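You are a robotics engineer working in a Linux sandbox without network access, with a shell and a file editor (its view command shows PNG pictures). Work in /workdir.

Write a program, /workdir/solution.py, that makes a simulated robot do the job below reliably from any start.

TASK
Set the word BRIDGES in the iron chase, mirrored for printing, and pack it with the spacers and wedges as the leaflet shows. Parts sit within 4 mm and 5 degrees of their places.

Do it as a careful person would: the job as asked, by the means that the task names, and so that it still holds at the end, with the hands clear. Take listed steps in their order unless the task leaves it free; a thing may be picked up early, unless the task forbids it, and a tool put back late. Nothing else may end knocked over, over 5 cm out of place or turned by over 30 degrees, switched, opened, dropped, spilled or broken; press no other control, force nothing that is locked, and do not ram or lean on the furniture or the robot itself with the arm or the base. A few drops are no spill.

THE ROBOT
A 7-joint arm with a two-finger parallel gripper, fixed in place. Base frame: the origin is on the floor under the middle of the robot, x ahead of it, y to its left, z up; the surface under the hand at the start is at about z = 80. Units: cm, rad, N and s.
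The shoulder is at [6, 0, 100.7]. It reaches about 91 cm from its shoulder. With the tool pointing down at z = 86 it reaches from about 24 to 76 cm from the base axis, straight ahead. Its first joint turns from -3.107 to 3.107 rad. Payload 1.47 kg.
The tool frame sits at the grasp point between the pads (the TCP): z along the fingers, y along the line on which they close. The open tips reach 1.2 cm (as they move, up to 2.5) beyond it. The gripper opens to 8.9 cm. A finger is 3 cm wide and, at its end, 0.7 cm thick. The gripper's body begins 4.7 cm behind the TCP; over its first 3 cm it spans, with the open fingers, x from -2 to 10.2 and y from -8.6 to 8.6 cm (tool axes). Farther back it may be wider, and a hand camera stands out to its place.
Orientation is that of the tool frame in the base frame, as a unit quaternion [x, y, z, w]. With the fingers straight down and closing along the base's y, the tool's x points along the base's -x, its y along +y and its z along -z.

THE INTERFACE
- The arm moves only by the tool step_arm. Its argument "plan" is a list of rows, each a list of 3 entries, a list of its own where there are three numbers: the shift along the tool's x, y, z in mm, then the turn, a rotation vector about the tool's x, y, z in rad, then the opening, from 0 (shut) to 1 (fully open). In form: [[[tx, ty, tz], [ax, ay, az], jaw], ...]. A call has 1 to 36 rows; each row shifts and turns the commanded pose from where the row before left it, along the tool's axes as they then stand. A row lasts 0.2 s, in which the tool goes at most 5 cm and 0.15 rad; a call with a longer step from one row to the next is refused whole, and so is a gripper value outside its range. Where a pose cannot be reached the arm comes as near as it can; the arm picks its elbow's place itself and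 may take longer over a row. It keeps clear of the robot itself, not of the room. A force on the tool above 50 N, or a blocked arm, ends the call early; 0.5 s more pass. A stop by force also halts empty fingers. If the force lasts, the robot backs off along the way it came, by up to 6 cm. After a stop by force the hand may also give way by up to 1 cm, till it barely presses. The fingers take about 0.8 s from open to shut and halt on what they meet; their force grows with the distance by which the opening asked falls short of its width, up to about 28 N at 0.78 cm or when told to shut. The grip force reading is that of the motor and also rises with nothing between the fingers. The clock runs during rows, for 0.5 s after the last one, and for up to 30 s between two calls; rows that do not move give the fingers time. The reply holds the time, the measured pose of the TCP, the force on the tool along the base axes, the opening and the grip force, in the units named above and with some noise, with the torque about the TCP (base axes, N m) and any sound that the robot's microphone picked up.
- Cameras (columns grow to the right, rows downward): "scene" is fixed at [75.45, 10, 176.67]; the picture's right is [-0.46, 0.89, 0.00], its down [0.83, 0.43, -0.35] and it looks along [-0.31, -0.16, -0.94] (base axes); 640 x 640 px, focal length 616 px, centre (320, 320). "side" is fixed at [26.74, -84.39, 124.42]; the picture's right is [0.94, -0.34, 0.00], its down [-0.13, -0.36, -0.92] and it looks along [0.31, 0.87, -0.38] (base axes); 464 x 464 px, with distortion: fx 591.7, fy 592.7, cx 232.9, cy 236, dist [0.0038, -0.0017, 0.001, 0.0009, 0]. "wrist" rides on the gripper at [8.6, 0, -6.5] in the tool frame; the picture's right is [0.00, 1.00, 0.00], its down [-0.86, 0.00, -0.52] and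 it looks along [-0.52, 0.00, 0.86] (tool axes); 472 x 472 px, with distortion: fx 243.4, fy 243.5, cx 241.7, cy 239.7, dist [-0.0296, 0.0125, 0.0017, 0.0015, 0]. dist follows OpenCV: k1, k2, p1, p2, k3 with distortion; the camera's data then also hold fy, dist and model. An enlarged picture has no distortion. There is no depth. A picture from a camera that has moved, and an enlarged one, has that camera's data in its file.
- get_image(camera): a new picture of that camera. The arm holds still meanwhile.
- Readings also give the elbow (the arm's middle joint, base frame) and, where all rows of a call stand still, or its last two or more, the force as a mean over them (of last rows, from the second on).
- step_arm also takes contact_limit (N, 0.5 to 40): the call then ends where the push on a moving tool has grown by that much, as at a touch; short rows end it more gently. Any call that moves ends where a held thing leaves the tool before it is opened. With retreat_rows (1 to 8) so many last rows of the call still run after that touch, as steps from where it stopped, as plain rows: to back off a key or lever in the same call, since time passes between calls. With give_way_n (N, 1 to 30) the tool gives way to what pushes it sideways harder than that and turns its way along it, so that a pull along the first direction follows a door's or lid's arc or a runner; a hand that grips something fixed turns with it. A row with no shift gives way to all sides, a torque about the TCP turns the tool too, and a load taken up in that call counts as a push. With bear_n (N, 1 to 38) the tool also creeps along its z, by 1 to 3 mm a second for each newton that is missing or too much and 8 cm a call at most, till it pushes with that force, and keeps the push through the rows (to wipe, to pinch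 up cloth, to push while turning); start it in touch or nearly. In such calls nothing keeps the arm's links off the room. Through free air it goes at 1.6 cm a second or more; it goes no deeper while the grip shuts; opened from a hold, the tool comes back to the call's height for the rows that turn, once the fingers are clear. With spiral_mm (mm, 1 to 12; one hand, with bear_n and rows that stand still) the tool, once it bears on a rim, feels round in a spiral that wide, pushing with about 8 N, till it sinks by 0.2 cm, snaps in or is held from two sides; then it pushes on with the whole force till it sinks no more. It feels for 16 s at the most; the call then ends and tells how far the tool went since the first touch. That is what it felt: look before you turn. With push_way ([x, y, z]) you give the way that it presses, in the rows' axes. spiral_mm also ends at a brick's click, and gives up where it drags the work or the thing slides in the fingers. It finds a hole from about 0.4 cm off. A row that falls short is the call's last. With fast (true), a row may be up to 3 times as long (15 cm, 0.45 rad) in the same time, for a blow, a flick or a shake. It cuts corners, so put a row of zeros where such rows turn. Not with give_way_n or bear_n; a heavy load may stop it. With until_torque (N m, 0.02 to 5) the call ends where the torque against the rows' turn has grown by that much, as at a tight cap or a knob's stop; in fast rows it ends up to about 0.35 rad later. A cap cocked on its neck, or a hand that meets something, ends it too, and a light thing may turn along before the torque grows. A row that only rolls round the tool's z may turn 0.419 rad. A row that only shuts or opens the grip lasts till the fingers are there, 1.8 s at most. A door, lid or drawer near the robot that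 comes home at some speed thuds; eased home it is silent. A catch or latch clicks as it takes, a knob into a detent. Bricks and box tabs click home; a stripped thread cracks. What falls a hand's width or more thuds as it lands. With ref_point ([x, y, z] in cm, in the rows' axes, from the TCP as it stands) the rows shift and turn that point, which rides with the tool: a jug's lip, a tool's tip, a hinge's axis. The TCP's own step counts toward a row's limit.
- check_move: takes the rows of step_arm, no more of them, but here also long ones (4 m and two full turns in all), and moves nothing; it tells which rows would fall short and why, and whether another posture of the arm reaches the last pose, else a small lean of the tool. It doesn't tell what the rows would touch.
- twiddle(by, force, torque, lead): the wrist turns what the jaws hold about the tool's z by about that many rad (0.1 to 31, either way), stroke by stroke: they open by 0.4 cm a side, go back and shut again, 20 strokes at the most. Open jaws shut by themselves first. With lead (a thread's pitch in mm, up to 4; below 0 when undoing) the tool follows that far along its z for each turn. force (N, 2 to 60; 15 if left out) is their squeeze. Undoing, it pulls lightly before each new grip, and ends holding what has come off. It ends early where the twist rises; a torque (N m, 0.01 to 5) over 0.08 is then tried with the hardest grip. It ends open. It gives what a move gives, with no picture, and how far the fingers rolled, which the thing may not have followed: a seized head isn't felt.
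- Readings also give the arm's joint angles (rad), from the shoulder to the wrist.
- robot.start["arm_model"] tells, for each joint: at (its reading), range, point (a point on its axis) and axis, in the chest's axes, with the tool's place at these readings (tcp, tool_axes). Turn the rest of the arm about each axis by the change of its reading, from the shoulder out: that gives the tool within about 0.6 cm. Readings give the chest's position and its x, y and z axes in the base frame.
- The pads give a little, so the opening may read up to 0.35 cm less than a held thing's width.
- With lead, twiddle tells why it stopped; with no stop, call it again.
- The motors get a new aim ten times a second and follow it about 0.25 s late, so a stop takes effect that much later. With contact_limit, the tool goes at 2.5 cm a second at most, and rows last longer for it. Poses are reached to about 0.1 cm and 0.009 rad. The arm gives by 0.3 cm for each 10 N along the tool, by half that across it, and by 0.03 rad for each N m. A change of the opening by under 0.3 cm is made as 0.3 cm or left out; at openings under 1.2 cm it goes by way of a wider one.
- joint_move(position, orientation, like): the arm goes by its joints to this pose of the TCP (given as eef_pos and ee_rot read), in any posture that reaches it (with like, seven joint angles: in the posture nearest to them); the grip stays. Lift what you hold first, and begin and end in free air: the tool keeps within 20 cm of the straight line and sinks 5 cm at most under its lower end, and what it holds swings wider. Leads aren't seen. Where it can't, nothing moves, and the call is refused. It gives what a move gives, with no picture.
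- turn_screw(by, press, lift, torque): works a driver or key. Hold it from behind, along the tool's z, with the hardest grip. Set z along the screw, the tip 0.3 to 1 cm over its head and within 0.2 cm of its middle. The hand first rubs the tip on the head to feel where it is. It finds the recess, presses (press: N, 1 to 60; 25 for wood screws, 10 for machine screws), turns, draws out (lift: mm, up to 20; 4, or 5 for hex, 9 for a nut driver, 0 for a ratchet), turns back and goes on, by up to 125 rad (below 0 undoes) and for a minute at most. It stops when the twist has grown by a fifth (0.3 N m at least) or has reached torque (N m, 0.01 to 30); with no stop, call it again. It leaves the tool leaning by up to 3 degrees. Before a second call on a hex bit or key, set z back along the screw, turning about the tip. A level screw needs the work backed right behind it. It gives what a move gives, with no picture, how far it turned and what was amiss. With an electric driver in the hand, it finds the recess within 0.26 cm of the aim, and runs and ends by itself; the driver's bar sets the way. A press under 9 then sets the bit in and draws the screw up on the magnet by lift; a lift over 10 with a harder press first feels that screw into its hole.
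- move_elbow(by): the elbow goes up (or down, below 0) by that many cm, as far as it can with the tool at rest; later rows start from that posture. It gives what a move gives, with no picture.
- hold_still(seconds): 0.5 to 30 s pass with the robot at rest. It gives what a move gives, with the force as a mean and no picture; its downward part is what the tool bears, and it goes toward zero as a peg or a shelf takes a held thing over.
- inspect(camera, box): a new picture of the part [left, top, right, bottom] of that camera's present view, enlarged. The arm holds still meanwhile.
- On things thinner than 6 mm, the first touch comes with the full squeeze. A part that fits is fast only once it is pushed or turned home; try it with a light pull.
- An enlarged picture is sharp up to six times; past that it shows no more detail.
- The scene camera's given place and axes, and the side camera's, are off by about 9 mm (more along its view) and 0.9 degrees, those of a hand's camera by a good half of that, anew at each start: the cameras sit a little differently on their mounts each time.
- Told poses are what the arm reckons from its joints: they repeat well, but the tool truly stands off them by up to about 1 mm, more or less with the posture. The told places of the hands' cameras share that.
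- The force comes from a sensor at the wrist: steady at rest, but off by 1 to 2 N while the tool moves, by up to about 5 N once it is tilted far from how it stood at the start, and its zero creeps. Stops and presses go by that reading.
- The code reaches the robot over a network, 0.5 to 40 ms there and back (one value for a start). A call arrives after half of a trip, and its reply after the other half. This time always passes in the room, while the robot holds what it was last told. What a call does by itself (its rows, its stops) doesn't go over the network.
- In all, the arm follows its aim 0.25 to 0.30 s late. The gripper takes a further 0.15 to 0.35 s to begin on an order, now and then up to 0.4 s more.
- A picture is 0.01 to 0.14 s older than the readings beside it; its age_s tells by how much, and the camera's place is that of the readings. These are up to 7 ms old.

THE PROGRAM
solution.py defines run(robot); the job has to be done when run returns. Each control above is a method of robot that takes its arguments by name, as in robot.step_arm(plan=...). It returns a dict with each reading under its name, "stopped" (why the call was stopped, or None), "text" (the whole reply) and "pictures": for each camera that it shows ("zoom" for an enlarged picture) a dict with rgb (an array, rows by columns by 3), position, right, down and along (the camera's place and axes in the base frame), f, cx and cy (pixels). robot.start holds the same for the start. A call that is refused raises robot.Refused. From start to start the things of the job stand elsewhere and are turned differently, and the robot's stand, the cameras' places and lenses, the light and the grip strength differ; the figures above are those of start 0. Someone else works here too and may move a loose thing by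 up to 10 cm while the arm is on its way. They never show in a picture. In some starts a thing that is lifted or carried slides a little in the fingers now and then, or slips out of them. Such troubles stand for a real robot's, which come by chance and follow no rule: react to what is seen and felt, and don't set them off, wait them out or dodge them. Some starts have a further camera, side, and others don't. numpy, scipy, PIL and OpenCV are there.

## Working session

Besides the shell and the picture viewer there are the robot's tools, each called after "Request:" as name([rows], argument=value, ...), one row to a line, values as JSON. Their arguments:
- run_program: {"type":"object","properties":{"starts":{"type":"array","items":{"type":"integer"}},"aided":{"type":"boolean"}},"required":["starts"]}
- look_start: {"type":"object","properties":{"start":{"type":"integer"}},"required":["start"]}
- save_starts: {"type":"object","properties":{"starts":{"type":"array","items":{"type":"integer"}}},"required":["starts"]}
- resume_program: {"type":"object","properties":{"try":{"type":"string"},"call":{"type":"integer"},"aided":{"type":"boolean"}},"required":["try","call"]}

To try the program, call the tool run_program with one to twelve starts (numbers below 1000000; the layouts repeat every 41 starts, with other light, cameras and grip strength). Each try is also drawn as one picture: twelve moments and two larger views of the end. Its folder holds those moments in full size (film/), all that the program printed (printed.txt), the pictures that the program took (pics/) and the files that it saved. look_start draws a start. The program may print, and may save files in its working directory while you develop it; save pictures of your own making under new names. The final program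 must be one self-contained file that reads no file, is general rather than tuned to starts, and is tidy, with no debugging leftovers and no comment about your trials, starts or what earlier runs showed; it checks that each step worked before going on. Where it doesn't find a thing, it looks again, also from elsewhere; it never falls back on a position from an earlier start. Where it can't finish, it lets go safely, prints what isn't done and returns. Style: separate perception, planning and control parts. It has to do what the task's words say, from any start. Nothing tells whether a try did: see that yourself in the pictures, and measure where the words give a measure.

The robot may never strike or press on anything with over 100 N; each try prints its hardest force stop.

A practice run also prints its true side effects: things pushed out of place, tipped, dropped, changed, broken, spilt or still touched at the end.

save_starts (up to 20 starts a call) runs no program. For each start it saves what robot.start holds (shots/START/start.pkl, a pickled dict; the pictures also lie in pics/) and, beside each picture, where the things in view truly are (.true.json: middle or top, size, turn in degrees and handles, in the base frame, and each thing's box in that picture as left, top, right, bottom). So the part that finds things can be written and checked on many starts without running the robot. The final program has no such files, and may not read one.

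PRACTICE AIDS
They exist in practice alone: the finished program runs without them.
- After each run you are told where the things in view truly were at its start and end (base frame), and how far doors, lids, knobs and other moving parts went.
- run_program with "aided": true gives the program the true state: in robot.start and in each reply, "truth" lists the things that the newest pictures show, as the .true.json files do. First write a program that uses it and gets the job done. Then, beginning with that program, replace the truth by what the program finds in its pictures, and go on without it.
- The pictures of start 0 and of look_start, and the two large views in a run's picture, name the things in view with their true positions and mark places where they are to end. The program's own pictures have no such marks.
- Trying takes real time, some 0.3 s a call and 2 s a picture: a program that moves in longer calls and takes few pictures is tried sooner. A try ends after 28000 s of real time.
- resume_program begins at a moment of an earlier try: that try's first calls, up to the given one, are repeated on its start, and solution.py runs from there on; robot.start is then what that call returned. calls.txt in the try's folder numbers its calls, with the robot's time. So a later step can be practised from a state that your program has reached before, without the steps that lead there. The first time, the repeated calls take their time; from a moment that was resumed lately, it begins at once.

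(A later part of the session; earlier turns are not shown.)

```bash
cd /workdir && cat src/planning.py
```

```text
from detect import *
# ======================================================================================
# Planning: the places in the chase
# ======================================================================================

JOINT = 0.02    # the gap that is aimed at between neighbours in the chase


@dataclass(eq=False)
class Slot:
    """A part's place in the chase and its way in, both in the chase's frame (x to the right, y away)."""
    name: str
    shape: Shape
    place: np.ndarray
    entry: tuple = (0, 0)       # where it is lowered, from its place
    dip: float = 0.5            # how far over the floor its lowest edge is while it slides
    slide: tuple = (0, 0, 0)    # the way in which it slides up to its neighbour
    overrun: float = 0.1        # how far beyond its place it may slide in feeling for that
    tilt: float = 0.0           # how far its leading end hangs down till then
    drop: float = 0.0           # how far over the floor it is let go

    def error(self, part, chase):
        """How a part is shifted and turned from its place."""
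        variants = [part, part.turned()] if part.shape.symmetric else [part]
        turns = [rotvec_of((inverse(chase.pose) @ v.pose)[:3, :3] @ self.place[:3, :3].T) for v in variants]
        return carry(inverse(chase.pose), part.centre) - self.shape.centre(self.place), min(turns, key=np.linalg.norm)

    def is_filled_by(self, part, chase):
        """Whether a part is seen to sit well within the 4 mm and 5 degrees that are allowed, with both ends down."""
        shift, turn = self.error(part, chase)
        slope = abs(np.cross(turn, self.place[:3, 0])[2]) * self.shape.size[0]
        return part.match > LIKELY and np.linalg.norm(shift) < 0.29 and np.linalg.norm(turn) < 0.065 and slope < 0.6

    def is_near(self, part, chase):
        """Whether pushing, or pressing a wedge, will bring a part into its place."""
        shift, turn = self.error(part, chase)
        if self.shape.kind == 'wedge':
            return (np.abs(shift) < [0.27, 0.3, 0.8]).all() and np.linalg.norm(turn) < 0.15
        return (shift > [-1.3, -2.6, -0.3]).all() and (shift < 0.3).all() and (np.abs(turn) < [0.08, 0.08, 0.3]).all()

    def on_way_in(self, height, offset):
        """The part's pose at the entry, with its lowest edge at a height over the floor."""
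        end = self.place[:3, 3] + np.array(self.slide) * self.shape.size[0] / 2
        tilted = turned_about(self.place, end, np.cross(Z, self.slide) * self.tilt)
        return shifted(tilted, [*np.add(self.entry, offset), height])

    def allows(self, planned, hold):
        """Whether a hold is still close enough to the planned one to set the part with it."""
        change = inverse(planned) @ hold
        sideways = 1.5 if self.shape is LONG_SPACER else 0.5 if self.shape.kind == 'wedge' else 0.25
        turn = np.linalg.norm(rotvec_of(change[:3, :3]))
        return abs(change[0, 3]) < sideways and -0.5 < change[2, 3] < 0.2 and turn < 0.1


def layout():
    """The slots in the leaflet's order.  The word runs from right to left, as its print is its mirror image."""
    right, far = np.array(CHASE_ROOM) / 2
    spacer, wedge = LONG_SPACER.size[1], LONG_WEDGE.size[1]
    row = far - spacer - LETTER_LENGTH / 2 - 2 * JOINT
    near = row - (LETTER_LENGTH + spacer) / 2 - JOINT
    beside = {'entry': (-0.6, -1.2), 'slide': X}
    endwise = {'dip': 0.45, 'slide': X, 'overrun': 0.3, 'tilt': 0.05}

    def place(x, y, yaw=0.0):
        return make_pose((x, y, CHASE_FLOOR), spin(Z * yaw))

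    slots = [Slot('far spacer', LONG_SPACER, place(0, far - spacer / 2 - JOINT), entry=(-0.5, -1.8), **endwise)]
    edge = right
    for letter in LETTERS:
        edge -= JOINT + letter.size[0]
        slots.append(Slot(letter.name, letter, place(edge + letter.size[0] / 2, row), **beside))
    return slots + [
        Slot('short spacer', SHORT_SPACER, place(edge - JOINT - spacer / 2, row, np.pi / 2), **beside),
        Slot('near spacer', LONG_SPACER, place(0, near), entry=(-0.5, -1.3), drop=0.45, **endwise),
        Slot('long wedge', LONG_WEDGE, place(0, wedge / 2 - far + 3 * JOINT)),
        Slot('short wedge', SHORT_WEDGE, place(wedge / 2 - right + 4 * JOINT, row, np.pi / 2),
             entry=(0, 0.45), dip=1.25, slide=-Y, overrun=0.15, tilt=0.2)]


def assign(slots, scene):
    """For each slot the nearest part of its shape that no earlier slot has taken, or None."""
    free, chosen = list(scene.parts), {}
    for slot in slots:
        chosen[slot] = min((part for part in free if part.shape is slot.shape), default=None,
                           key=lambda part: np.linalg.norm(slot.error(part, scene.bench.chase)[0]))
        free = [part for part in free if part is not chosen[slot]]
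    return chosen


def later_parts(slot, slots, scene):
    """The known parts for the slots after a slot, in their order."""
    parts = assign(slots, scene)
    return [parts[later] for later in slots[slots.index(slot) + 1:] if parts[later]]


# ======================================================================================
# Planning: reach, routes and viewpoints
# ======================================================================================

SHOULDER = np.array([6.0, 0.0, 100.7])
WRIST_BACK, WRIST_ASIDE = 24.7, 7.6     # where the wrist bends: behind the TCP, and off the tool's axis
LONGEST_REACH = 61.0                    # from the shoulder to the wrist
WIDEST_HEADING = 2.6                    # from the way out from the robot


def stretch(tools):
    """How far the arm has to stretch for tool poses, less what it can."""
    fingers = tools[..., :3, 2]
    arm = tools[..., :3, 3] - WRIST_BACK * fingers - SHOULDER
    along = (arm * fingers).sum(-1)
    return np.hypot(along, np.linalg.norm(arm - along[..., None] * fingers, axis=-1) - WRIST_ASIDE) - LONGEST_REACH


def strain(tools):
    """The stretch, but infinite where the wrist cannot roll so far."""
    fingers, side, place = tools[..., :3, 2], tools[..., :3, 0], tools[..., :3, 3]
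    level = side[..., :2] + fingers[..., :2] * (side[..., 2] / (1 - fingers[..., 2] + 1e-9))[..., None]
    roll = wrap(np.arctan2(level[..., 1], level[..., 0]) - np.arctan2(place[..., 1], place[..., 0]))
    return np.where(np.abs(roll) < WIDEST_HEADING, stretch(tools), np.inf)


def lean_of(tools):
    """How far the fingers are from pointing straight down."""
    return np.arccos(np.clip(-tools[..., 2, 2], -1, 1))


def routes(start, goal, body, obstacles, level):
    """Free ways between two stances, shortest first.  On a long way the body keeps over a level."""
    def via(stance, height, back):
        rise = max(height - body.placed(pose_of(stance)).lowest(), 0)
        return stance + np.r_[-np.clip(stance[0] - 38, 0, back), 0, rise, 0, 0, 0]

    def margin(stance):
        return min(body.clearances(pose_of(stance), obstacles, 1.0)[0] - 0.05, 0.8)

    def free(a, b, least):
        tools = np.array([pose_of(s) for s in between(a, b, 1.2, 0.08)])
        return stretch(tools).max() < farthest and body.clearances(tools, obstacles, 1.0).min() > least

    first, last, farthest = margin(start), margin(goal), max(stretch(pose_of(start)), 1.2) + 0.3
    if np.linalg.norm((goal - start) * [1, 1, 0, 10, 10, 10]) < 6 and free(start, goal, min(first, last)):
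        yield [goal]
    for rise, back in sorted(itertools.product((0, 2.5, 6, 12, 20, 27), (0, 6, 13, 22)), key=sum):
        a, b = via(start, level + rise, back), via(goal, level + rise, back)
        if free(start, a, first) and free(b, goal, last) and free(a, b, 0.75):
            yield [a, b, goal]


def viewpoints(point, way, distance, headings, mount, now, body, obstacles, blockers):
    """Stances from which the camera sees a point along about a way, the best first.

    For the sake of reach and room, the line of sight may give outwards and the camera may stand farther off.
    """
    outward, tools, costs = unit([*point[:2], 0]), [], []
    gives, extras, angles = (0, 0.1, 0.2, 0.35, 0.55, 0.8), (0, 2, 5, 10, 16), (0.25, 0.42)
    for give, extra, heading, angle in itertools.product(gives, extras, headings, angles):
        ray, upright = unit(unit(way) + give * outward), pointing(heading)
        axes = swing(upright @ [-np.sin(angle), 0, np.cos(angle)], ray) @ upright
        tools.append(make_pose(point - (distance + extra) * ray - axes @ mount[:3, 3], axes))
        costs.append(6 * give + 0.15 * extra + 0.4 * abs(heading - now[3]) + lean_of(tools[-1]) + 3 * angle)
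    tools, costs = np.array(tools), np.array(costs)
    usable = (strain(tools) < 0) & (np.hypot(*tools[:, :2, 3].T) > 28) & (lean_of(tools) < 0.9)
    for tool in tools[usable][np.argsort(costs[usable])]:
        eye = carry(tool, mount[:3, 3])
        if body.clearances(tool, obstacles, 2)[0] > 1.5 and not blockers.hide(eye, point[None])[0]:
            yield stance_of(tool)


# ======================================================================================
# Planning: grips, and spots to put a part down
# ======================================================================================

ROLL = 0.52     # how far the hand rolls a lying spacer before it tips it over


@dataclass
class Grip:
    """A way to pinch a part."""
    frame: np.ndarray       # the pose in which the part is taken to be, from where it lies
    hold: np.ndarray        # the tool's pose in that frame
    width: float            # of the part between the pads
    opening: float          # of the fingers on their way to it
    merit: float = 0.0


def best_first(grips):
    return sorted(grips, key=lambda grip: -grip.merit)


def workable(part, pose, holds, width, merits, scene, skew=0.0):
    """Those of the holds, all of one width, that the hand can take on a part that is taken to be at a pose."""
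    tools = pose @ holds
    keep = (strain(tools) < 0) & (lean_of(tools) < 1.1)
    holds, tools, merits = holds[keep], tools[keep], merits[keep]
    frame, obstacles, grips = inverse(part.pose) @ pose, scene.obstacles(part) + part.boxes, []
    above = tools + make_pose(1.5 * way_out(tools)) - np.eye(4)
    pinching = finger_boxes(width).clearances(tools, scene.obstacles(part), 0.45)
    body = (palm_boxes(width + 1.2 + 3 * skew) + wrist_boxes()).clearances(tools, obstacles, 1.5)
    for play in (0.6, 0.3):
        opening = width + 2 * play + 3 * skew
        room = np.min([pinching, *(finger_boxes(opening).clearances(t, obstacles, 0.45) for t in (tools, above))], 0)
        total = merits + 5 * np.minimum(room, play) + body - lean_of(tools) - 0.3 * np.maximum(strain(tools) + 3, 0)
        grips += [Grip(frame, holds[i], width, opening, total[i]) for i in np.flatnonzero((room > 0.1) & (body > 0.4))]
    return grips


def setting_grips(part, slot, scene):
    """Grips with which a part goes straight into its slot, the best first.

    The fingertips stay over the chase's wall.  Beside a neighbour, the part juts out of the fingers towards it.
    """
    turn, shape = slot.place[:3, :3].T, part.shape
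    across, along = np.abs(turn.T @ np.ptp(np.reshape(shape.handle, (3, 2)), axis=1))[:2]
    if shape.kind == 'wedge':
        options = [(Y, along, 0, 2.6)] + [(X, across, 0, 2.6)] * (shape is SHORT_WEDGE)
    elif shape is LONG_SPACER:
        options = [(Y, along, offset, 0.9) for offset in (0, -2, 2, -4, 4)]
    else:
        options = [(Y, along, across / 2 - 0.25 - FINGER_HALF_WIDTH, 1.15 if shape.kind == 'letter' else 1.08)]
    grips = []
    for (closing, width, offset, height), sign in itertools.product(options, (1, -1)):
        hold = hold_at(turn @ [offset, 0, height], sign * turn @ closing, -Z, width)
        tool = scene.bench.chase.pose @ slot.place @ hold
        room = (palm_boxes(width + 0.5) + wrist_boxes()).clearances(tool, scene.obstacles(part), 1)[0]
        if room > 0.5 and strain(tool) < 0:
            for pose in [part.pose, part.turned().pose][:1 + shape.symmetric]:
                roll = abs(stance_of(pose @ hold)[3] - stance_of(tool)[3])
                merit = room - 0.25 * abs(offset) - 0.1 * roll
                grips += workable(part, pose, hold[None], width, np.array([merit]), scene)
    return best_first(grips)


def pinches(part, axis, sink):
    """Holds across one axis of a part's handle, and their merits, which grow with the area that the pads cover."""
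    span = np.reshape(part.shape.handle, (3, 2))
    middle, sizes, closing = span.mean(1), np.ptp(span, axis=1), np.eye(3)[axis]
    face = grid(*[0 if i == axis else np.arange(0.05, size, 0.1) - size / 2 for i, size in enumerate(sizes)])
    offsets = np.arange(-3, 4) * max(0.4, (sizes.max() / 2 - 3) / 3)
    leans = spin(closing * np.radians(np.arange(0, 360, 7.5))[:, None]) @ (Y if axis == 2 else -Z)
    holds, merits = [], []
    for fingers, offset in itertools.product(leans[leans @ part.pose[2, :3] < -0.45], offsets):
        side = np.cross(closing, fingers)
        covered = (face @ fingers)[np.abs(face @ side - offset) < FINGER_HALF_WIDTH]
        for depth in covered.min() + np.arange(0.25, 2.3, 0.25) if len(covered) else ():
            area = 0.01 * (covered < depth).sum()
            if area > 0.25:
                tip = middle + offset * side + (depth + sink) * fingers
                holds += [hold_at(tip, sign * closing, fingers, sizes[axis]) for sign in (1, -1)]
                scant = area < 0.5 or depth - covered.min() < 0.4
                merits += [1.5 * np.log(min(area, 2.5)) - 0.25 * abs(offset) - 30 * scant] * 2
    return np.reshape(holds, (-1, 4, 4)), np.array(merits)


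def loose_grips(part, scene, skew=np.zeros(3)):
    """All grips on a part where it lies: across any pair of faces, leaning along the pads by any angle.

    With a skew (a rotation vector) the pads are not parallel to the faces.
    """
    pose, grips = turned_about(part.pose, part.centre, skew), []
    widths = np.ptp(np.reshape(part.shape.handle, (3, 2)), axis=1)
    for axis, width in enumerate(widths[:3 if part.shape.kind == 'spacer' else 2]):
        if width <= WIDEST_GAP - 2 and abs(part.pose[2, axis]) <= 0.75:
            holds, merits = pinches(part, axis, width / 2 * abs(pose[2, axis] - part.pose[2, axis]))
            clear = finger_boxes(width + 0.1).clearances(holds, part.shape.boxes, 0.1) > 0
            grips += workable(part, pose, holds[clear], width, merits[clear], scene, np.linalg.norm(skew))
    return best_first(grips)


def attitudes_for(part):
    """The attitudes in which to put a part down, each with its worth: upright, on a side, or as it lies."""
    up = part.pose[2, :3]
    resting = np.eye(3)[np.argmax(np.abs(up))] * np.sign(up[np.argmax(np.abs(up))])
    ups = [(Z, 20)] + [(-Z, 20)] * (part.shape.kind == 'spacer')
    if resting[2] < -0.5:
        ups += [(way, 10) for way in (X, -X, Y, -Y)]
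    elif resting[2] < 0.5:
        ups.append((resting, 0))
    return [(swing(way, Z) if way[2] > -0.5 else spin(X * np.pi), worth) for way, worth in ups]


def grounded(shape, attitude):
    """The pose in which a shape in an attitude stands over the origin."""
    pose = make_pose(rotation=attitude)
    return shifted(pose, -Z * shape.boxes.placed(pose).lowest() - shape.centre(pose) * [1, 1, 0])


def landing_poses(part, closing):
    """Poses over the origin in which a part may be let go, some slanting about the pads' axis, and their worths."""
    shape, poses, worths = part.shape, [], []
    steepest = 0.18 if min(shape.size[:2]) < 0.6 * shape.size[2] else 0.31
    for (attitude, worth), slant in itertools.product(attitudes_for(part), (0, 0.09, -0.09, 0.17, -0.17, 0.3, -0.3)):
        if abs(slant) < steepest and (shape.radius < 3 or not slant or abs(closing[0]) > 0.9):
            poses.append(grounded(shape, attitude @ spin(slant * closing)))
            worths.append(worth - 6 * abs(slant))
    return np.array(poses), np.array(worths)


def landings(part, grips):
    """Grips, each with a pose over the origin in which it can let the part go on a level top, the best first."""
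    found, cache = [], {}
    for grip in grips:
        key = (*np.round(grip.hold[:3, 1], 2), grip.opening)
        if key not in cache:
            hand = finger_boxes(grip.width) + finger_boxes(grip.opening), palm_boxes(grip.opening) + wrist_boxes()
            cache[key] = *landing_poses(part, grip.hold[:3, 1]), [boxes.corners().reshape(-1, 3) for boxes in hand]
        poses, worths, corners = cache[key]
        tools = poses @ grip.hold
        fingers, body = ((points @ tools[:, 2, :3].T).min(0) + tools[:, 2, 3] for points in corners)
        totals = grip.merit + worths + 5 * np.minimum(fingers, 0.4) + np.minimum(body, 1.2) - lean_of(tools)
        usable = (fingers > 0.12) & (body > 0.4) & (lean_of(tools) < 1.15)
        found += [(totals[i], grip, poses[i]) for i in np.flatnonzero(usable)]
    return [(grip, pose) for _, grip, pose in sorted(found, key=lambda row: -row[0])]


def borne_poses(shape, landing, board):
    """Poses like the landing, wholly on the board or on the table just before it; and which are on the board."""
    spots = np.concatenate([grid(np.arange(-30, 31, 2.5), np.arange(-7, 8, 2), BOARD.size[2]),
                            grid(np.arange(-28, 29, 4), -14.5, 0)])
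    turns = spin(Z * np.arange(12)[:, None] * np.pi / 6)
    poses = (board.pose @ make_pose(spots[:, None], turns) @ landing).reshape(-1, 4, 4)
    corners = shape.boxes.placed(inverse(board.pose) @ poses).corners().reshape(len(poses), -1, 3)
    on_board = corners[..., 2].min(1) > BOARD.size[2] / 2
    within = (np.abs(corners[..., :2]) < np.array(BOARD.size[:2]) / 2 - 0.3).all(axis=(1, 2))
    borne = np.where(on_board, within, corners[..., 1].min(1) > -17.5)
    return poses[borne], on_board[borne]


def free_spots(part, grip, landing, scene):
    """Poses like the landing with room round them for the part and the hand, and in easy reach; the best first."""
    poses, on_board = borne_poses(part.shape, landing, scene.bench.board)
    tools, upright = poses @ grip.hold, make_pose(poses[:, :3, 3] + 3.5 * Z, pointing(0))
    keep = (strain(tools) < -1) & (strain(upright) < -3)
    poses, tools, on_board = poses[keep], tools[keep], on_board[keep]
    corners = part.shape.boxes.placed(landing).corners().reshape(-1, 3)
    footprint = Boxes.spanning(np.c_[corners.min(0), corners.max(0)])
    neighbours = boxes_of(scene.others(part) + [scene.bench.chase]) + scene.clutter + scene.bench.leaflet.boxes.grown(4)
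    room = footprint.clearances(poses @ inverse(landing) @ make_pose(0.01 * Z), neighbours, 4.0)
    wrists = tools[:, :3, 3] - WRIST_BACK * tools[:, :3, 2]
    costs = (0.03 * np.linalg.norm(poses[:, :2, 3] - part.centre[:2], axis=1) - room + 1.5 * ~on_board
             + 0.1 * np.abs(np.hypot(*wrists[:, :2].T) - 52) + 0.2 * np.abs(np.arctan2(tools[:, 1, 0], tools[:, 0, 0])))
    hand, obstacles = hand_boxes(grip.opening), scene.obstacles(part)
    fingers = np.arange(len(hand)) < len(finger_boxes(0))
    for i in [i for i in np.argsort(costs) if room[i] > 1.6][:300]:
        littered = not on_board[i] and (part.shape.boxes.placed(poses[i]).distances(scene.litter) < 2).sum() > 20
        if not littered and (hand.placed(tools[i]).gaps(obstacles, 1) > np.where(fingers, 0.1, 0.35)).all():
            yield poses[i]


def staging_grips(part, scene):
    """Grips with which a part can be put down on a free spot, upright if possible, the best first.

    A small part that the hand cannot take squarely may be taken askew: leaning outwards, or turned.
    """
    outwards = unit(np.cross(part.centre, Z))
    skews = [lean * outwards + turn * Z for lean in (0, 0.14, 0.27, 0.4) for turn in (0, 0.25, -0.25)]
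    skews.sort(key=np.linalg.norm)
    for skew in skews if part.shape.radius < 3 else skews[:1]:
        tried = []
        for grip, landing in landings(part, loose_grips(part, scene, skew)):
            tool = landing @ grip.hold
            if len(tried) < 25 and not any(np.allclose(tool[:3, :3], other, atol=0.05) for other in tried):
                tried.append(tool[:3, :3])
                if next(free_spots(part, grip, landing, scene), None) is not None:
                    yield grip


def rolling_grips(part, scene):
    """Grips on the upper third of a long spacer that lies on its side, the best first."""
    if part.shape is not LONG_SPACER or abs(part.pose[2, 1]) < 0.9:
        return []
    up, width = Y * np.sign(part.pose[2, 1]), LONG_SPACER.size[2]
    offsets, signs = grid(np.arange(-4, 5, 2), [1, -1], 0).T[:2]
    holds = [hold_at(offset * X + width / 2 * Z + 0.15 * up, sign * Z, -up, width)
             for offset, sign in zip(offsets, signs)]
    return best_first(workable(part, part.pose, np.array(holds), width, -0.25 * np.abs(offsets), scene))


def rolled_landings(part):
    """Poses over the origin in which a spacer that lay on its side stands on one edge, rolled either way."""
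    flat = swing(Y * np.sign(part.pose[2, 1]), Z)
    return [grounded(part.shape, spin(X * roll) @ flat) for roll in (ROLL, -ROLL)]


def squared(tool, planned):
    """A tool pose moved to where it is wanted, with the planned fingers' direction."""
    return make_pose(tool[:3, 3], swing(tool[:3, 2], planned[:3, 2]) @ tool[:3, :3])


def pinched(part, tool, grip):
    """A part's pose once the pads have squared and centred it."""
    pose = part.pose @ grip.frame
    handle = carry(pose, np.reshape(part.shape.handle, (3, 2)).mean(1))
    pose = turned_about(pose, handle, rotvec_of(swing(pose[:3, :3] @ grip.hold[:3, 1], tool[:3, 1])))
    return shifted(pose, tool[:3, 1] * (tool[:3, 1] @ (tool[:3, 3] - handle)))


def settled(part, roll=np.zeros(3)):
    """A part's pose once it has rolled over its lowest edge and sunk onto its nearest face."""
    corners = part.boxes.corners().reshape(-1, 3)
    pivot = corners[np.argmin(corners[:, 2])]
    pose = turned_about(part.pose, pivot, roll)
    axis = np.argmax(np.abs(pose[2, :3]))
    pose = turned_about(pose, pivot, rotvec_of(swing(pose[:3, axis] * np.sign(pose[2, axis]), Z)))
    return righted(Thing(part.shape, pose)).pose


# ======================================================================================
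# Planning: making room, and pushing with the fingertips
# ======================================================================================


def hindrances(part, loose, scene):
    """Those of the loose parts that keep the hand from a part, or the part from being slid free; nearest first."""
    def frees(gone):
        cleared = replace(scene, parts=[other for other in scene.parts if other not in gone])
        return loose_grips(part, cleared) or (drag_plan(part, cleared) and not drag_plan(part, scene))

    gaps = {other: other.boxes.gaps(part.boxes, 7).min() for other in loose if other is not part}
    near = sorted((other for other in gaps if gaps[other] < 7), key=gaps.get)
    return [other for other in near if frees([other])] or (near if near and frees(near) else [])


def drag_plan(part, scene):
    """A pose of the shut fingers on a part's top, and the shift that slides it furthest into the open; or None."""
    obstacles = scene.obstacles(part)
    beside = obstacles[obstacles.tops() > part.boxes.lowest() + 0.4]
    angles = np.arange(16) * np.pi / 8
    shifts = np.concatenate([np.c_[np.cos(angles), np.sin(angles), 0 * angles] * length for length in (0.7, 1.5, 3)])
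    steps = part.pose + make_pose(np.linspace(0, 1, 5)[:, None, None] * shifts) - np.eye(4)
    rooms = part.shape.boxes.clearances(steps, beside, 3).reshape(5, -1)
    middle = Boxes.spanning(np.clip(part.shape.handle, -2.5, 4))
    gains = middle.clearances(steps[-1], beside, 3) - middle.clearances(part.pose, beside, 3)
    merits = np.where((rooms.min(0) > min(rooms[0, 0], 0.2) - 0.1) & (gains > 0.3), gains, -np.inf)
    merits -= 0.05 * np.linalg.norm(part.centre + shifts - scene.bench.board.centre, axis=1)
    top, across = np.r_[part.centre[:2], part.boxes.tops().max()], unit(np.cross(Z, part.pose[:3, 0] + 1e-3 * Y))
    offsets = grid([0, -1, 1, -2.5, 2.5], [0, -0.5, 0.5], 0) * [min(part.shape.radius / 3, 1), 1, 0]
    for offset, sign in itertools.product(offsets, (1, -1)):
        tool = hold_at(top + offset[0] * np.cross(across, Z) + offset[1] * across, sign * across, -Z, 0)
        if np.isfinite(merits.max()) and strain(tool) < 0 and hand_boxes(0).clearances(tool, obstacles, 1)[0] > 0.1:
            return tool, shifts[np.argmax(merits)]
    return None


def fingertip_poses(point, chase):
    """The two poses of the shut fingers, tips at a point, in which their flat backs face the chase's long sides."""
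    return [hold_at(point, sign * chase.pose[:3, 1], -Z, 0) for sign in (1, -1)]


def push_plan(part, slot, scene):
    """How the shut fingertips push a part up to its place, first away from the robot, then to the right.

    Returns their first spot, the way, the distance to the part and the distance from there; None if they don't fit.
    """
    chase = scene.bench.chase
    shift = slot.error(part, chase)[0]
    way = X if shift[1] > -0.15 and shift[0] < -0.15 and part.shape is not LONG_SPACER else Y
    corners = part.shape.boxes.placed(inverse(chase.pose) @ part.pose).corners().reshape(-1, 3)
    middle = corners.mean(0)
    face = middle + way * ((corners - middle) @ way).min()
    low = part.shape is LONG_SPACER and face[1] > 0
    height = CHASE_FLOOR + (0.4 if low else 1.2)
    thickness = FINGER_HALF_WIDTH if way is X else 1.3 if low or part.shape.kind == 'letter' else 0.8
    run_up, distance = 0.5, (slot.shape.boxes.placed(slot.place).corners() @ way).min() - face @ way
    for aside in (0, 0.5, 1.05, -0.5, -1.05):
        spots = face * [1, 1, 0] + height * Z + aside * np.cross(Z, way) - thickness * way
        spots = carry(chase.pose, spots + np.outer([-run_up, distance - 0.35], way))
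        tools = np.array([fingertip_poses(spot, chase)[0] for spot in spots])
        if finger_boxes(0).clearances(tools, scene.obstacles(part), 1).min() > 0.05:
            return spots[0], chase.pose[:3, :3] @ way, run_up, distance
    return None
```

```bash
cd /workdir && cat src/job.py src/arm.py src/hand.py src/head.py
```

```text
from control import *
# ======================================================================================
# The job
# ======================================================================================

TRIES = 24      # for each slot


class Compositor:
    """Sets the parts one after another and checks each."""

    def __init__(self, robot):
        self.arm, self.scene, self.slots = Arm(robot), Scene(), layout()
        self.mover = Mover(self.arm, self.scene)
        self.scout = Scout(self.mover)
        self.handler = Handler(self.mover, self.scout)
        self.nudges = 0     # since a part was last set in

    def open_slots(self):
        """The slots that are not filled as they should be, in their order, each with its part or None."""
        if not self.scene.bench:
            return dict.fromkeys(self.slots)
        return {slot: part for slot, part in assign(self.slots, self.scene).items()
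                if part is None or not slot.is_filled_by(part, self.scene.bench.chase)}

    def work(self):
        """Finds the things, then works on the first open slot until none is left or one has had all its tries."""
        self.scout.take_stock()
        tries = dict.fromkeys(self.slots, 0)
        while self.open_slots() and max(tries.values()) < TRIES:
            slot, part = next(iter(self.open_slots().items()))
            tries[slot] += 1
            try:
                if self.arm.wound_up:
                    self.mover.unwind()
                self.advance(slot, part)
            except Setback as setback:
                self.recover(setback)

    def advance(self, slot, part):
        """Takes the next step towards filling a slot: seeks its part, nudges it, clears the way or sets it in."""
        scene, handler = self.scene, self.handler
        if part is None:
            return self.scout.survey_all()
        views = self.examine(part)
        if part.shape is not slot.shape or slot.is_filled_by(part, scene.bench.chase):
            return
        strays = [other for other in later_parts(slot, self.slots, scene) if scene.in_chase(other, 1.5)]
        if self.nudges < 3 and slot.is_near(part, scene.bench.chase) and handler.snug(part, slot):
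            self.nudges += 1
        elif strays:
            return self.set_aside(strays[-1], self.examine(strays[-1]), slot)
        elif handler.pick(part, setting_grips(part, slot, scene), views):
            handler.set_in(slot)
            handler.snug(part, slot)
            self.nudges = 0
        else:
            return self.set_aside(part, views, slot)
        self.scout.check_forme(self.slots)

    def examine(self, part):
        """Close views of a part, which may turn out to belong to another of the open slots."""
        return self.scout.examine(part, [slot.shape for slot in self.open_slots()])

    def set_aside(self, part, views, slot):
        """Puts a part on a free spot, upright if it can be; failing that, makes room round it."""
        scene, handler = self.scene, self.handler
        if handler.pick(part, rolling_grips(part, scene), views):
            return handler.roll_over()
        if handler.pick(part, staging_grips(part, scene), views):
            return handler.put_down()
        for other in hindrances(part, later_parts(slot, self.slots, scene), scene):
            if handler.pick(other, staging_grips(other, scene), views):
                return handler.put_down()
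        handler.drag(part)

    def recover(self, setback):
        """Frees the hand after a setback and looks again for the thing that is in doubt."""
        print(f'Looking again: {setback}.')
        doubted, chase = setback.doubted, self.scene.bench.chase
        try:
            self.handler.free_hand()
            if doubted is None:
                self.mover.unwind()
            elif doubted is not chase:
                self.scout.search_round(doubted.centre)
            if doubted and self.scene.in_chase(doubted, 8):
                self.scout.check_forme(self.slots)
        except Setback as second:
            print(f'That failed too: {second}.')

    def withdraw(self):
        """Puts down what is still held and takes the hand clear."""
        try:
            if self.mover.part:
                self.handler.free_hand()
            self.mover.travel(np.array([42, 0, TABLE + 28, self.arm.aim[3], 0, 0]))
        except Exception as trouble:
            print(f'While withdrawing: {trouble}.')


def run(robot):
    """Does the job, and prints what is not done."""
    compositor = Compositor(robot)
    try:
        compositor.work()
    except Exception as trouble:
        print(f'Giving up: {trouble}.')
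    compositor.withdraw()
    undone = ', '.join(slot.name for slot in compositor.open_slots())
    print(f'Not in place: {undone}.' if undone else 'BRIDGES is set and packed.')
from planning import *
# ======================================================================================
# Control
# ======================================================================================

TABLE = 80.0    # the height of the table top, roughly
MOST_ROWS = 36  # in one call


class Arm:
    """Turns stances into rows and keeps track of where the arm was sent and where it is."""

    def __init__(self, robot):
        self.robot = robot
        self.read(robot.start)
        self.opening = self.gap
        azimuth = np.arctan2(self.tool[1, 3], self.tool[0, 3])
        self.aim = stance_of(self.tool, azimuth - robot.start['joint angles'][6])

    def read(self, reply):
        """Takes in the readings of a reply."""
        self.tool = make_pose(reply['eef_pos'], Rotation.from_quat(reply['ee_rot']).as_matrix())
        self.gap, self.force = reply['finger_gap'], np.array(reply['force'])
        self.reply = reply

    def rows(self, stances):
        """The rows that lead from the commanded stance through further ones."""
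        poses = [pose_of(s) for s in [self.aim, *stances]]
        steps = [inverse(a) @ b for a, b in zip(poses, poses[1:])]
        jaw = float(np.clip(self.opening / WIDEST_GAP, 0, 1))
        return [[(10 * s[:3, 3]).tolist(), rotvec_of(s[:3, :3]).tolist(), jaw] for s in steps]

    def spread(self, way, step, turn):
        """Stances along a way, with a rest at each of its corners."""
        return [s for a, b in zip([self.aim, *way], way) for s in between(a, b, step, turn) + [b]]

    def can_follow(self, way):
        """Whether the arm can reach all along a way."""
        stances = [s for a, b in zip([self.aim, *way], way) for s in between(a, b, 20, 0.6)]
        return not self.robot.check_move(plan=self.rows(stances)).get('would fall short')

    def follow(self, way, step=4.0, turn=0.14, limit=None, bear=None):
        """Goes through the stances of a way, up to a contact limit or bearing down.  Returns whether it arrived."""
        stances = self.spread(way, step, turn)
        forces = {name: force for name, force in (('contact_limit', limit), ('bear_n', bear)) if force}
        for first in range(0, len(stances), MOST_ROWS):
            batch = stances[first:first + MOST_ROWS]
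            self.read(self.robot.step_arm(plan=self.rows(batch), **forces))
            if self.reply['stopped']:
                self.aim = self.stop_point([self.aim, *batch])
                return False
            self.aim = batch[-1]
            error = stance_of(self.tool, self.aim[3]) - self.aim
            self.aim = self.aim + error * (1 if np.linalg.norm(error[:3]) > 0.3 else 0.3)
        return True

    def stop_point(self, stances):
        """Where on its way the commanded pose was left by a stop."""
        way = np.array([s for a, b in zip(stances, stances[1:]) for s in between(a, b, 0.02, 0.002)])
        here = stance_of(self.tool, way[np.argmin(np.linalg.norm(way[:, :3] - self.tool[:3, 3], axis=1)), 3])
        misses = np.linalg.norm((way - here) * [1, 1, 1, 10, 10, 10], axis=1)
        return way[np.argmin(misses)] if misses.min() < 0.4 else here

    @property
    def wound_up(self):
        """Whether the shoulder has drifted far round from the way to the hand, or the wrist has flipped over."""
        joints = self.reply['joint angles']
        return abs(joints[0] - np.arctan2(self.tool[1, 3], self.tool[0, 3])) > 1.3 or joints[5] < 0

    def unwind(self, stance):
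        """Goes by the joints to a stance, with the elbow over the way to the hand.  Returns whether it could."""
        tool, azimuth = pose_of(stance), float(np.arctan2(stance[1], stance[0]))
        try:
            self.read(self.robot.joint_move(position=tool[:3, 3].tolist(),
                                            orientation=Rotation.from_matrix(tool[:3, :3]).as_quat().tolist(),
                                            like=[azimuth, 0.0, 0.0, 1.5, 0.0, 1.5, azimuth - float(stance[3])]))
        except self.robot.Refused:
            return False
        self.aim = stance_of(self.tool, stance[3])
        return True

    def set_gap(self, gap):
        """Drives the fingers towards a gap, and returns the gap that they reach."""
        self.opening = gap
        self.read(self.robot.step_arm(plan=self.rows([self.aim])))
        return self.gap

    def picture(self, camera, box):
        """An enlarged picture of a box in a camera's view."""
        return self.robot.inspect(camera=camera, box=[int(round(b)) for b in box])['pictures']['zoom']
from geometry import *
# ======================================================================================
# Models: the hand
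# ======================================================================================

WIDEST_GAP = 8.89
FINGER_HALF_WIDTH = 1.5


def tip_reach(gap):
    """How far the fingertips stand beyond the TCP; they swing on links 5.5 cm long."""
    return np.sqrt(5.5 ** 2 - (3.5465 - (WIDEST_GAP - gap) / 2) ** 2) - 3.0


def finger_boxes(gap):
    """Both fingers in the tool frame.  They thicken in steps from their tips up."""
    tip, pad = tip_reach(gap), gap / 2
    steps = [(FINGER_HALF_WIDTH, 0.82, 0, 0.75), (FINGER_HALF_WIDTH, 1.45, 0.75, 3.2), (1.7, 2.6, 3.2, 4.8)]
    return Boxes.spanning(*[(-half, half, side * pad, side * (pad + thick), tip - start, tip - end)
                            for half, thick, start, end in steps for side in (-1, 1)])


def palm_boxes(gap):
    """The finger links and the gripper's body."""
    return Boxes.spanning((-1.9, 1.9, -gap / 2 - 4.2, gap / 2 + 4.2, -9.5, tip_reach(gap) - 4.8),
                          (-3.8, 3.8, -5.3, 5.3, -15, -5.7))


def wrist_boxes():
    """The connector, the camera, its bracket and the wrist."""
    return Boxes.spanning((-6.8, -3.8, -1.8, 1.8, -12.5, -7.8), (6.8, 10.3, -1.8, 1.8, -8.7, -4.7),
                          (3.8, 9.5, -1.8, 1.8, -13, -7), (-5, 5, -5, 5, -29, -15))


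def hand_boxes(gap):
    return finger_boxes(gap) + palm_boxes(gap) + wrist_boxes()


def hold_at(tip, closing, fingers, gap):
    """The tool pose that has the middle of the fingertips at tip."""
    return make_pose(tip - fingers * tip_reach(gap), np.array([np.cross(closing, fingers), closing, fingers]).T)


def way_out(tools):
    """The steepest way up that keeps the pads in their planes."""
    closing = tools[..., :3, 1]
    return unit(Z - closing * closing[..., 2:])
"""Sets the word BRIDGES in the chase, mirrored for printing, and packs it with the spacers and wedges.

The file has these parts, each built on those before it:

    Geometry      poses, stances and sets of boxes
    Models        the shapes of the hand, the parts and the bench
    Perception    fits those shapes to pictures from the wrist camera, and keeps the scene
    Planning      the slots in the chase; grips, routes, viewpoints and pushes
    Control       moves the arm, takes the pictures and handles the parts
    The job       fills the slots in the leaflet's order and checks each

Lengths are in cm, angles in rad and forces in N.  A pose is a 4 x 4 matrix in the robot's base frame.
A stance is a tool pose given as (x, y, z, heading, lean x, lean y).
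"""
import itertools
from dataclasses import dataclass, field, replace

import cv2
import numpy as np
from scipy import ndimage
from scipy.spatial.transform import Rotation
```

```bash
cd /workdir && ls runs | tail -8; grep -h RESULT runs/031*/trace.txt | cut -c1-220; cat dev/trace.py | head -80
```

```text
029_start102
029_start105
029_start82
029_start84
029_start92
029_start99
030_start102
031_start102
  28  1134 RESULT side 0.75 0.3 0.45 gap 1.89 [ 0.5 -0.2 -0.4] [61.1, 18.5, 82.5] 47 | [61.6, 18.2, 82.1] 90 | [61.6, 18.2, 82.1] 90 |
  56  1186 RESULT side 0.75 0.15 0.45 gap 1.76 [ 0.6  0.1 -0.5] [61.1, 18.4, 82.5] 133 | [61.7, 18.1, 82.1] 90 | [61.7, 18.1, 82.1] 90 |
  84  1234 RESULT side 0.75 0.15 0.33 gap 1.79 [ 0.5  0.3 -0.4] [61.1, 18.4, 82.5] 133 | [61.7, 18.0, 82.1] 90 | [61.7, 18.0, 82.1] 90 |
 112  1275 RESULT side 0.75 0.15 0.57 gap 1.76 [ 0.6  0.  -0.4] [59.0, 18.4, 82.5] 47 | [59.7, 18.4, 82.1] 90 | [59.7, 18.4, 82.1] 90 |
 140  1322 RESULT side 0.85 0.15 0.45 gap 1.76 [ 0.5 -0.3  0.7] [61.1, 18.4, 82.5] 41 | [61.8, 18.1, 82.1] 90 | [61.8, 18.1, 82.1] 90 |
 165  1361 RESULT side 0.65 0.15 0.45 gap 1.79 [ 0.4  0.3 -0.2] [61.2, 18.4, 82.5] 127 | [61.7, 18.1, 82.1] 90 | [61.7, 18.1, 82.1] 90 |
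 193  1409 RESULT side 0.75 0.3 0.33 gap 1.89 [ 0.6  0.1 -0.1] [61.0, 18.4, 82.5] 133 | [61.2, 18.3, 82.5] 126 | [61.7, 18.0, 82.1] 90 |
 218  1444 RESULT side 0.75 0.3 0.57 gap 1.89 [ 0.4  0.2 -0.2] [61.0, 18.4, 82.5] 133 | [61.1, 18.4, 82.5] 125 | [61.6, 18.1, 82.1] 90 |
 246  1488 RESULT side 0.85 0.3 0.33 gap 1.89 [0.8 0.1 0.3] [61.1, 18.4, 82.5] 139 | [61.8, 17.9, 82.1] 90 | [61.8, 17.9, 82.1] 90 |
 260  1506 RESULT no landing 0.85 0.57
from job import *
import pickle, time, traceback
np.set_printoptions(precision=2, suppress=True, linewidth=220)
_L = open('trace.txt', 'w'); _S = dict(depth=0, truth={}, calls=0, t=0, views=[], comp=None)
def _log(*a): print(f"{_S['calls']:4d} {_S['t']:5.0f} " + ' ' * _S['depth'] + ' '.join(str(x) for x in a), file=_L, flush=True)
def _nm(t): return t.shape.name if isinstance(t, Thing) else getattr(t, 'name', '')
def _true(t):
    c = [x for x in _S['truth'].get(t.shape.name.lower(), [])]
    if not c: return ''
    x = min(c, key=lambda x: np.linalg.norm(t.centre - x['centre'])); return f" true-off {t.centre - x['centre']} yaw {x.get('yaw')} tilt {x.get('tilt')}"
def _th(t): return f"{t.shape.name} {t.centre} yaw {np.degrees(yaw_of(t.pose)):.0f} tilt {np.degrees(tilt_of(t.pose)):.0f} m{t.match:.2f}/{t.evidence:.0f}" + _true(t)
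class _Robot:
    def __init__(s, r):
        s.r = r; s.start = r.start; s.Refused = r.Refused
        if 'wrist' not in s.start.get('pictures', {}): s.start = dict(r.hold_still(seconds=.5), pictures=r.get_image(camera='wrist')['pictures'])
    def __getattr__(s, n):
        def f(**k):
            r = getattr(s.r, n)(**k); _S['calls'] += 1; _S['t'] = r.get('t', _S['t'])
            T = {}
            for x in r.get('truth', []):
                if 'centre' in x: T.setdefault(x['name'].replace(' block', '').replace('iron ', ''), []).append(x)
            _S['truth'].update(T)
            if n == 'step_arm' and (r['stopped'] or 'contact_limit' in k or 'bear_n' in k):
                _log(f"> {len(k['plan'])}r lim {k.get('contact_limit')} at {r['eef_pos']} F {r['force']} gap {r['finger_gap']}", str(r['stopped'] or '')[:110])
            if 'joint angles' in r: _S['q'] = np.round(r['joint angles'], 1)
            if n == 'joint_move': _log('joint_move', _S['q'])
            if n == 'check_move' and r.get('would fall short'): _log('> short', str(r['would fall short'])[:160])
            return r
        return f
def _wrap(cls, name, after=None):
    old = getattr(cls, name)
    def f(self, *a, **k):
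        _log(name, *[_nm(x) for x in a if _nm(x)]); _S['depth'] += 1; t0 = time.process_time()
        try:
            r = old(self, *a, **k)
            if after: after(self, r, *a)
            return r
        except Setback as e: (getattr(e, 'seen', 0) or _log('SETBACK', e)); e.seen = 1; raise
        finally: _S['depth'] -= 1
    setattr(cls, name, f)
def _parts(s, *a):
    for p in s.scene.parts: _log(_th(p))
    _log('clutter', s.scene.clutter.centres[:, :2].round(0).tolist()[:12], len(s.scene.clutter))
def _forme(s, *a):
    c = _S['comp']; o = []
    for sl, p in assign(c.slots, c.scene).items():
        if p and c.scene.in_chase(p, 1):
            e = sl.error(p, c.scene.bench.chase); ok = sl.is_filled_by(p, c.scene.bench.chase)
            o.append(f"{sl.name.replace('letter ', '')} {e[0][0]:.2f},{e[0][1]:.2f}" + (f",z{e[0][2]:.2f}" if abs(e[0][2]) > .1 else '') + (f" {np.degrees(e[1]).round(0)}" if np.linalg.norm(e[1]) > .025 else '') + (f' m{p.match:.2f}' if p.match < .65 else '') + ('' if ok else ' NOT'))
    _log('FORME', ' | '.join(o))
_wrap(Scout, 'find_bench', lambda s, r: [_log(_th(t)) for t in vars(s.scene.bench).values()] if r else 0)
_wrap(Scout, 'survey', _parts); _wrap(Scout, 'examine', lambda s, r, p, *a: _log(_th(p), len(r), 'views')); _wrap(Scout, 'check_forme', _forme)
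_wrap(Handler, 'pick', lambda s, r, p, *a: _log(r and f"gap {s.arm.gap} open {s.mover.grip.opening:.1f} stance {s.arm.aim} q {_S['q']}"))
for _n in 'advance recover set_aside'.split(): _wrap(Compositor, _n)
for _n in 'set_in put_down snug roll_over drag'.split(): _wrap(Handler, _n)
_work = Compositor.work
def _w(s):
    try: _work(s)
    except Exception: _log(traceback.format_exc()); raise
Compositor.work = _w
_fit_held = fit_held
def fit_held(part, view, gap):
    r = _fit_held(part, view, gap); d = inverse(view.tool) @ r.pose @ inverse(part.pose) @ view.tool
    _log('held', view.tool[:3, :3].T @ (r.centre - part.centre), np.degrees(rotvec_of(d[:3, :3])).round(1), _th(r)); return r
_refit = Scene.refit_chase
def _rf(s, *v):
    b = s.bench.chase.pose.copy(); r = _refit(s, *v); c = s.bench.chase
    _log('chase', r, (c.pose - b)[:2, 3], f'{np.degrees(yaw_of(c.pose) - yaw_of(b)):.1f} m{c.match:.2f}'); return r
Scene.refit_chase = _rf
_snap = Scout.snap
def _sn(s, point, radius):
    old = s.arm.picture; got = []
    s.arm.picture = lambda *a: got.append(old(*a)) or got[0]
    v = _snap(s, point, radius); del s.arm.picture
    p = dict(got[0]); p['rgb'] = cv2.imencode('.jpg', p['rgb'], [1, 97, cv2.IMWRITE_JPEG_SAMPLING_FACTOR, cv2.IMWRITE_JPEG_SAMPLING_FACTOR_444])[1]
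    sc = s.scene; b = sc.bench
    _S['views'].append(dict(call=_S['calls'], pic=p, tool=s.arm.tool.copy(), gap=s.arm.gap, mount=s.lens.mount.copy(), told=s.lens.told, white=s.lens.white,
        parts=[(PARTS.index(t.shape), t.pose.copy()) for t in sc.parts], bench=b and [t.pose.copy() for t in vars(b).values()], truth=dict(_S['truth']), radius=radius))
    return v
Scout.snap = _sn
```

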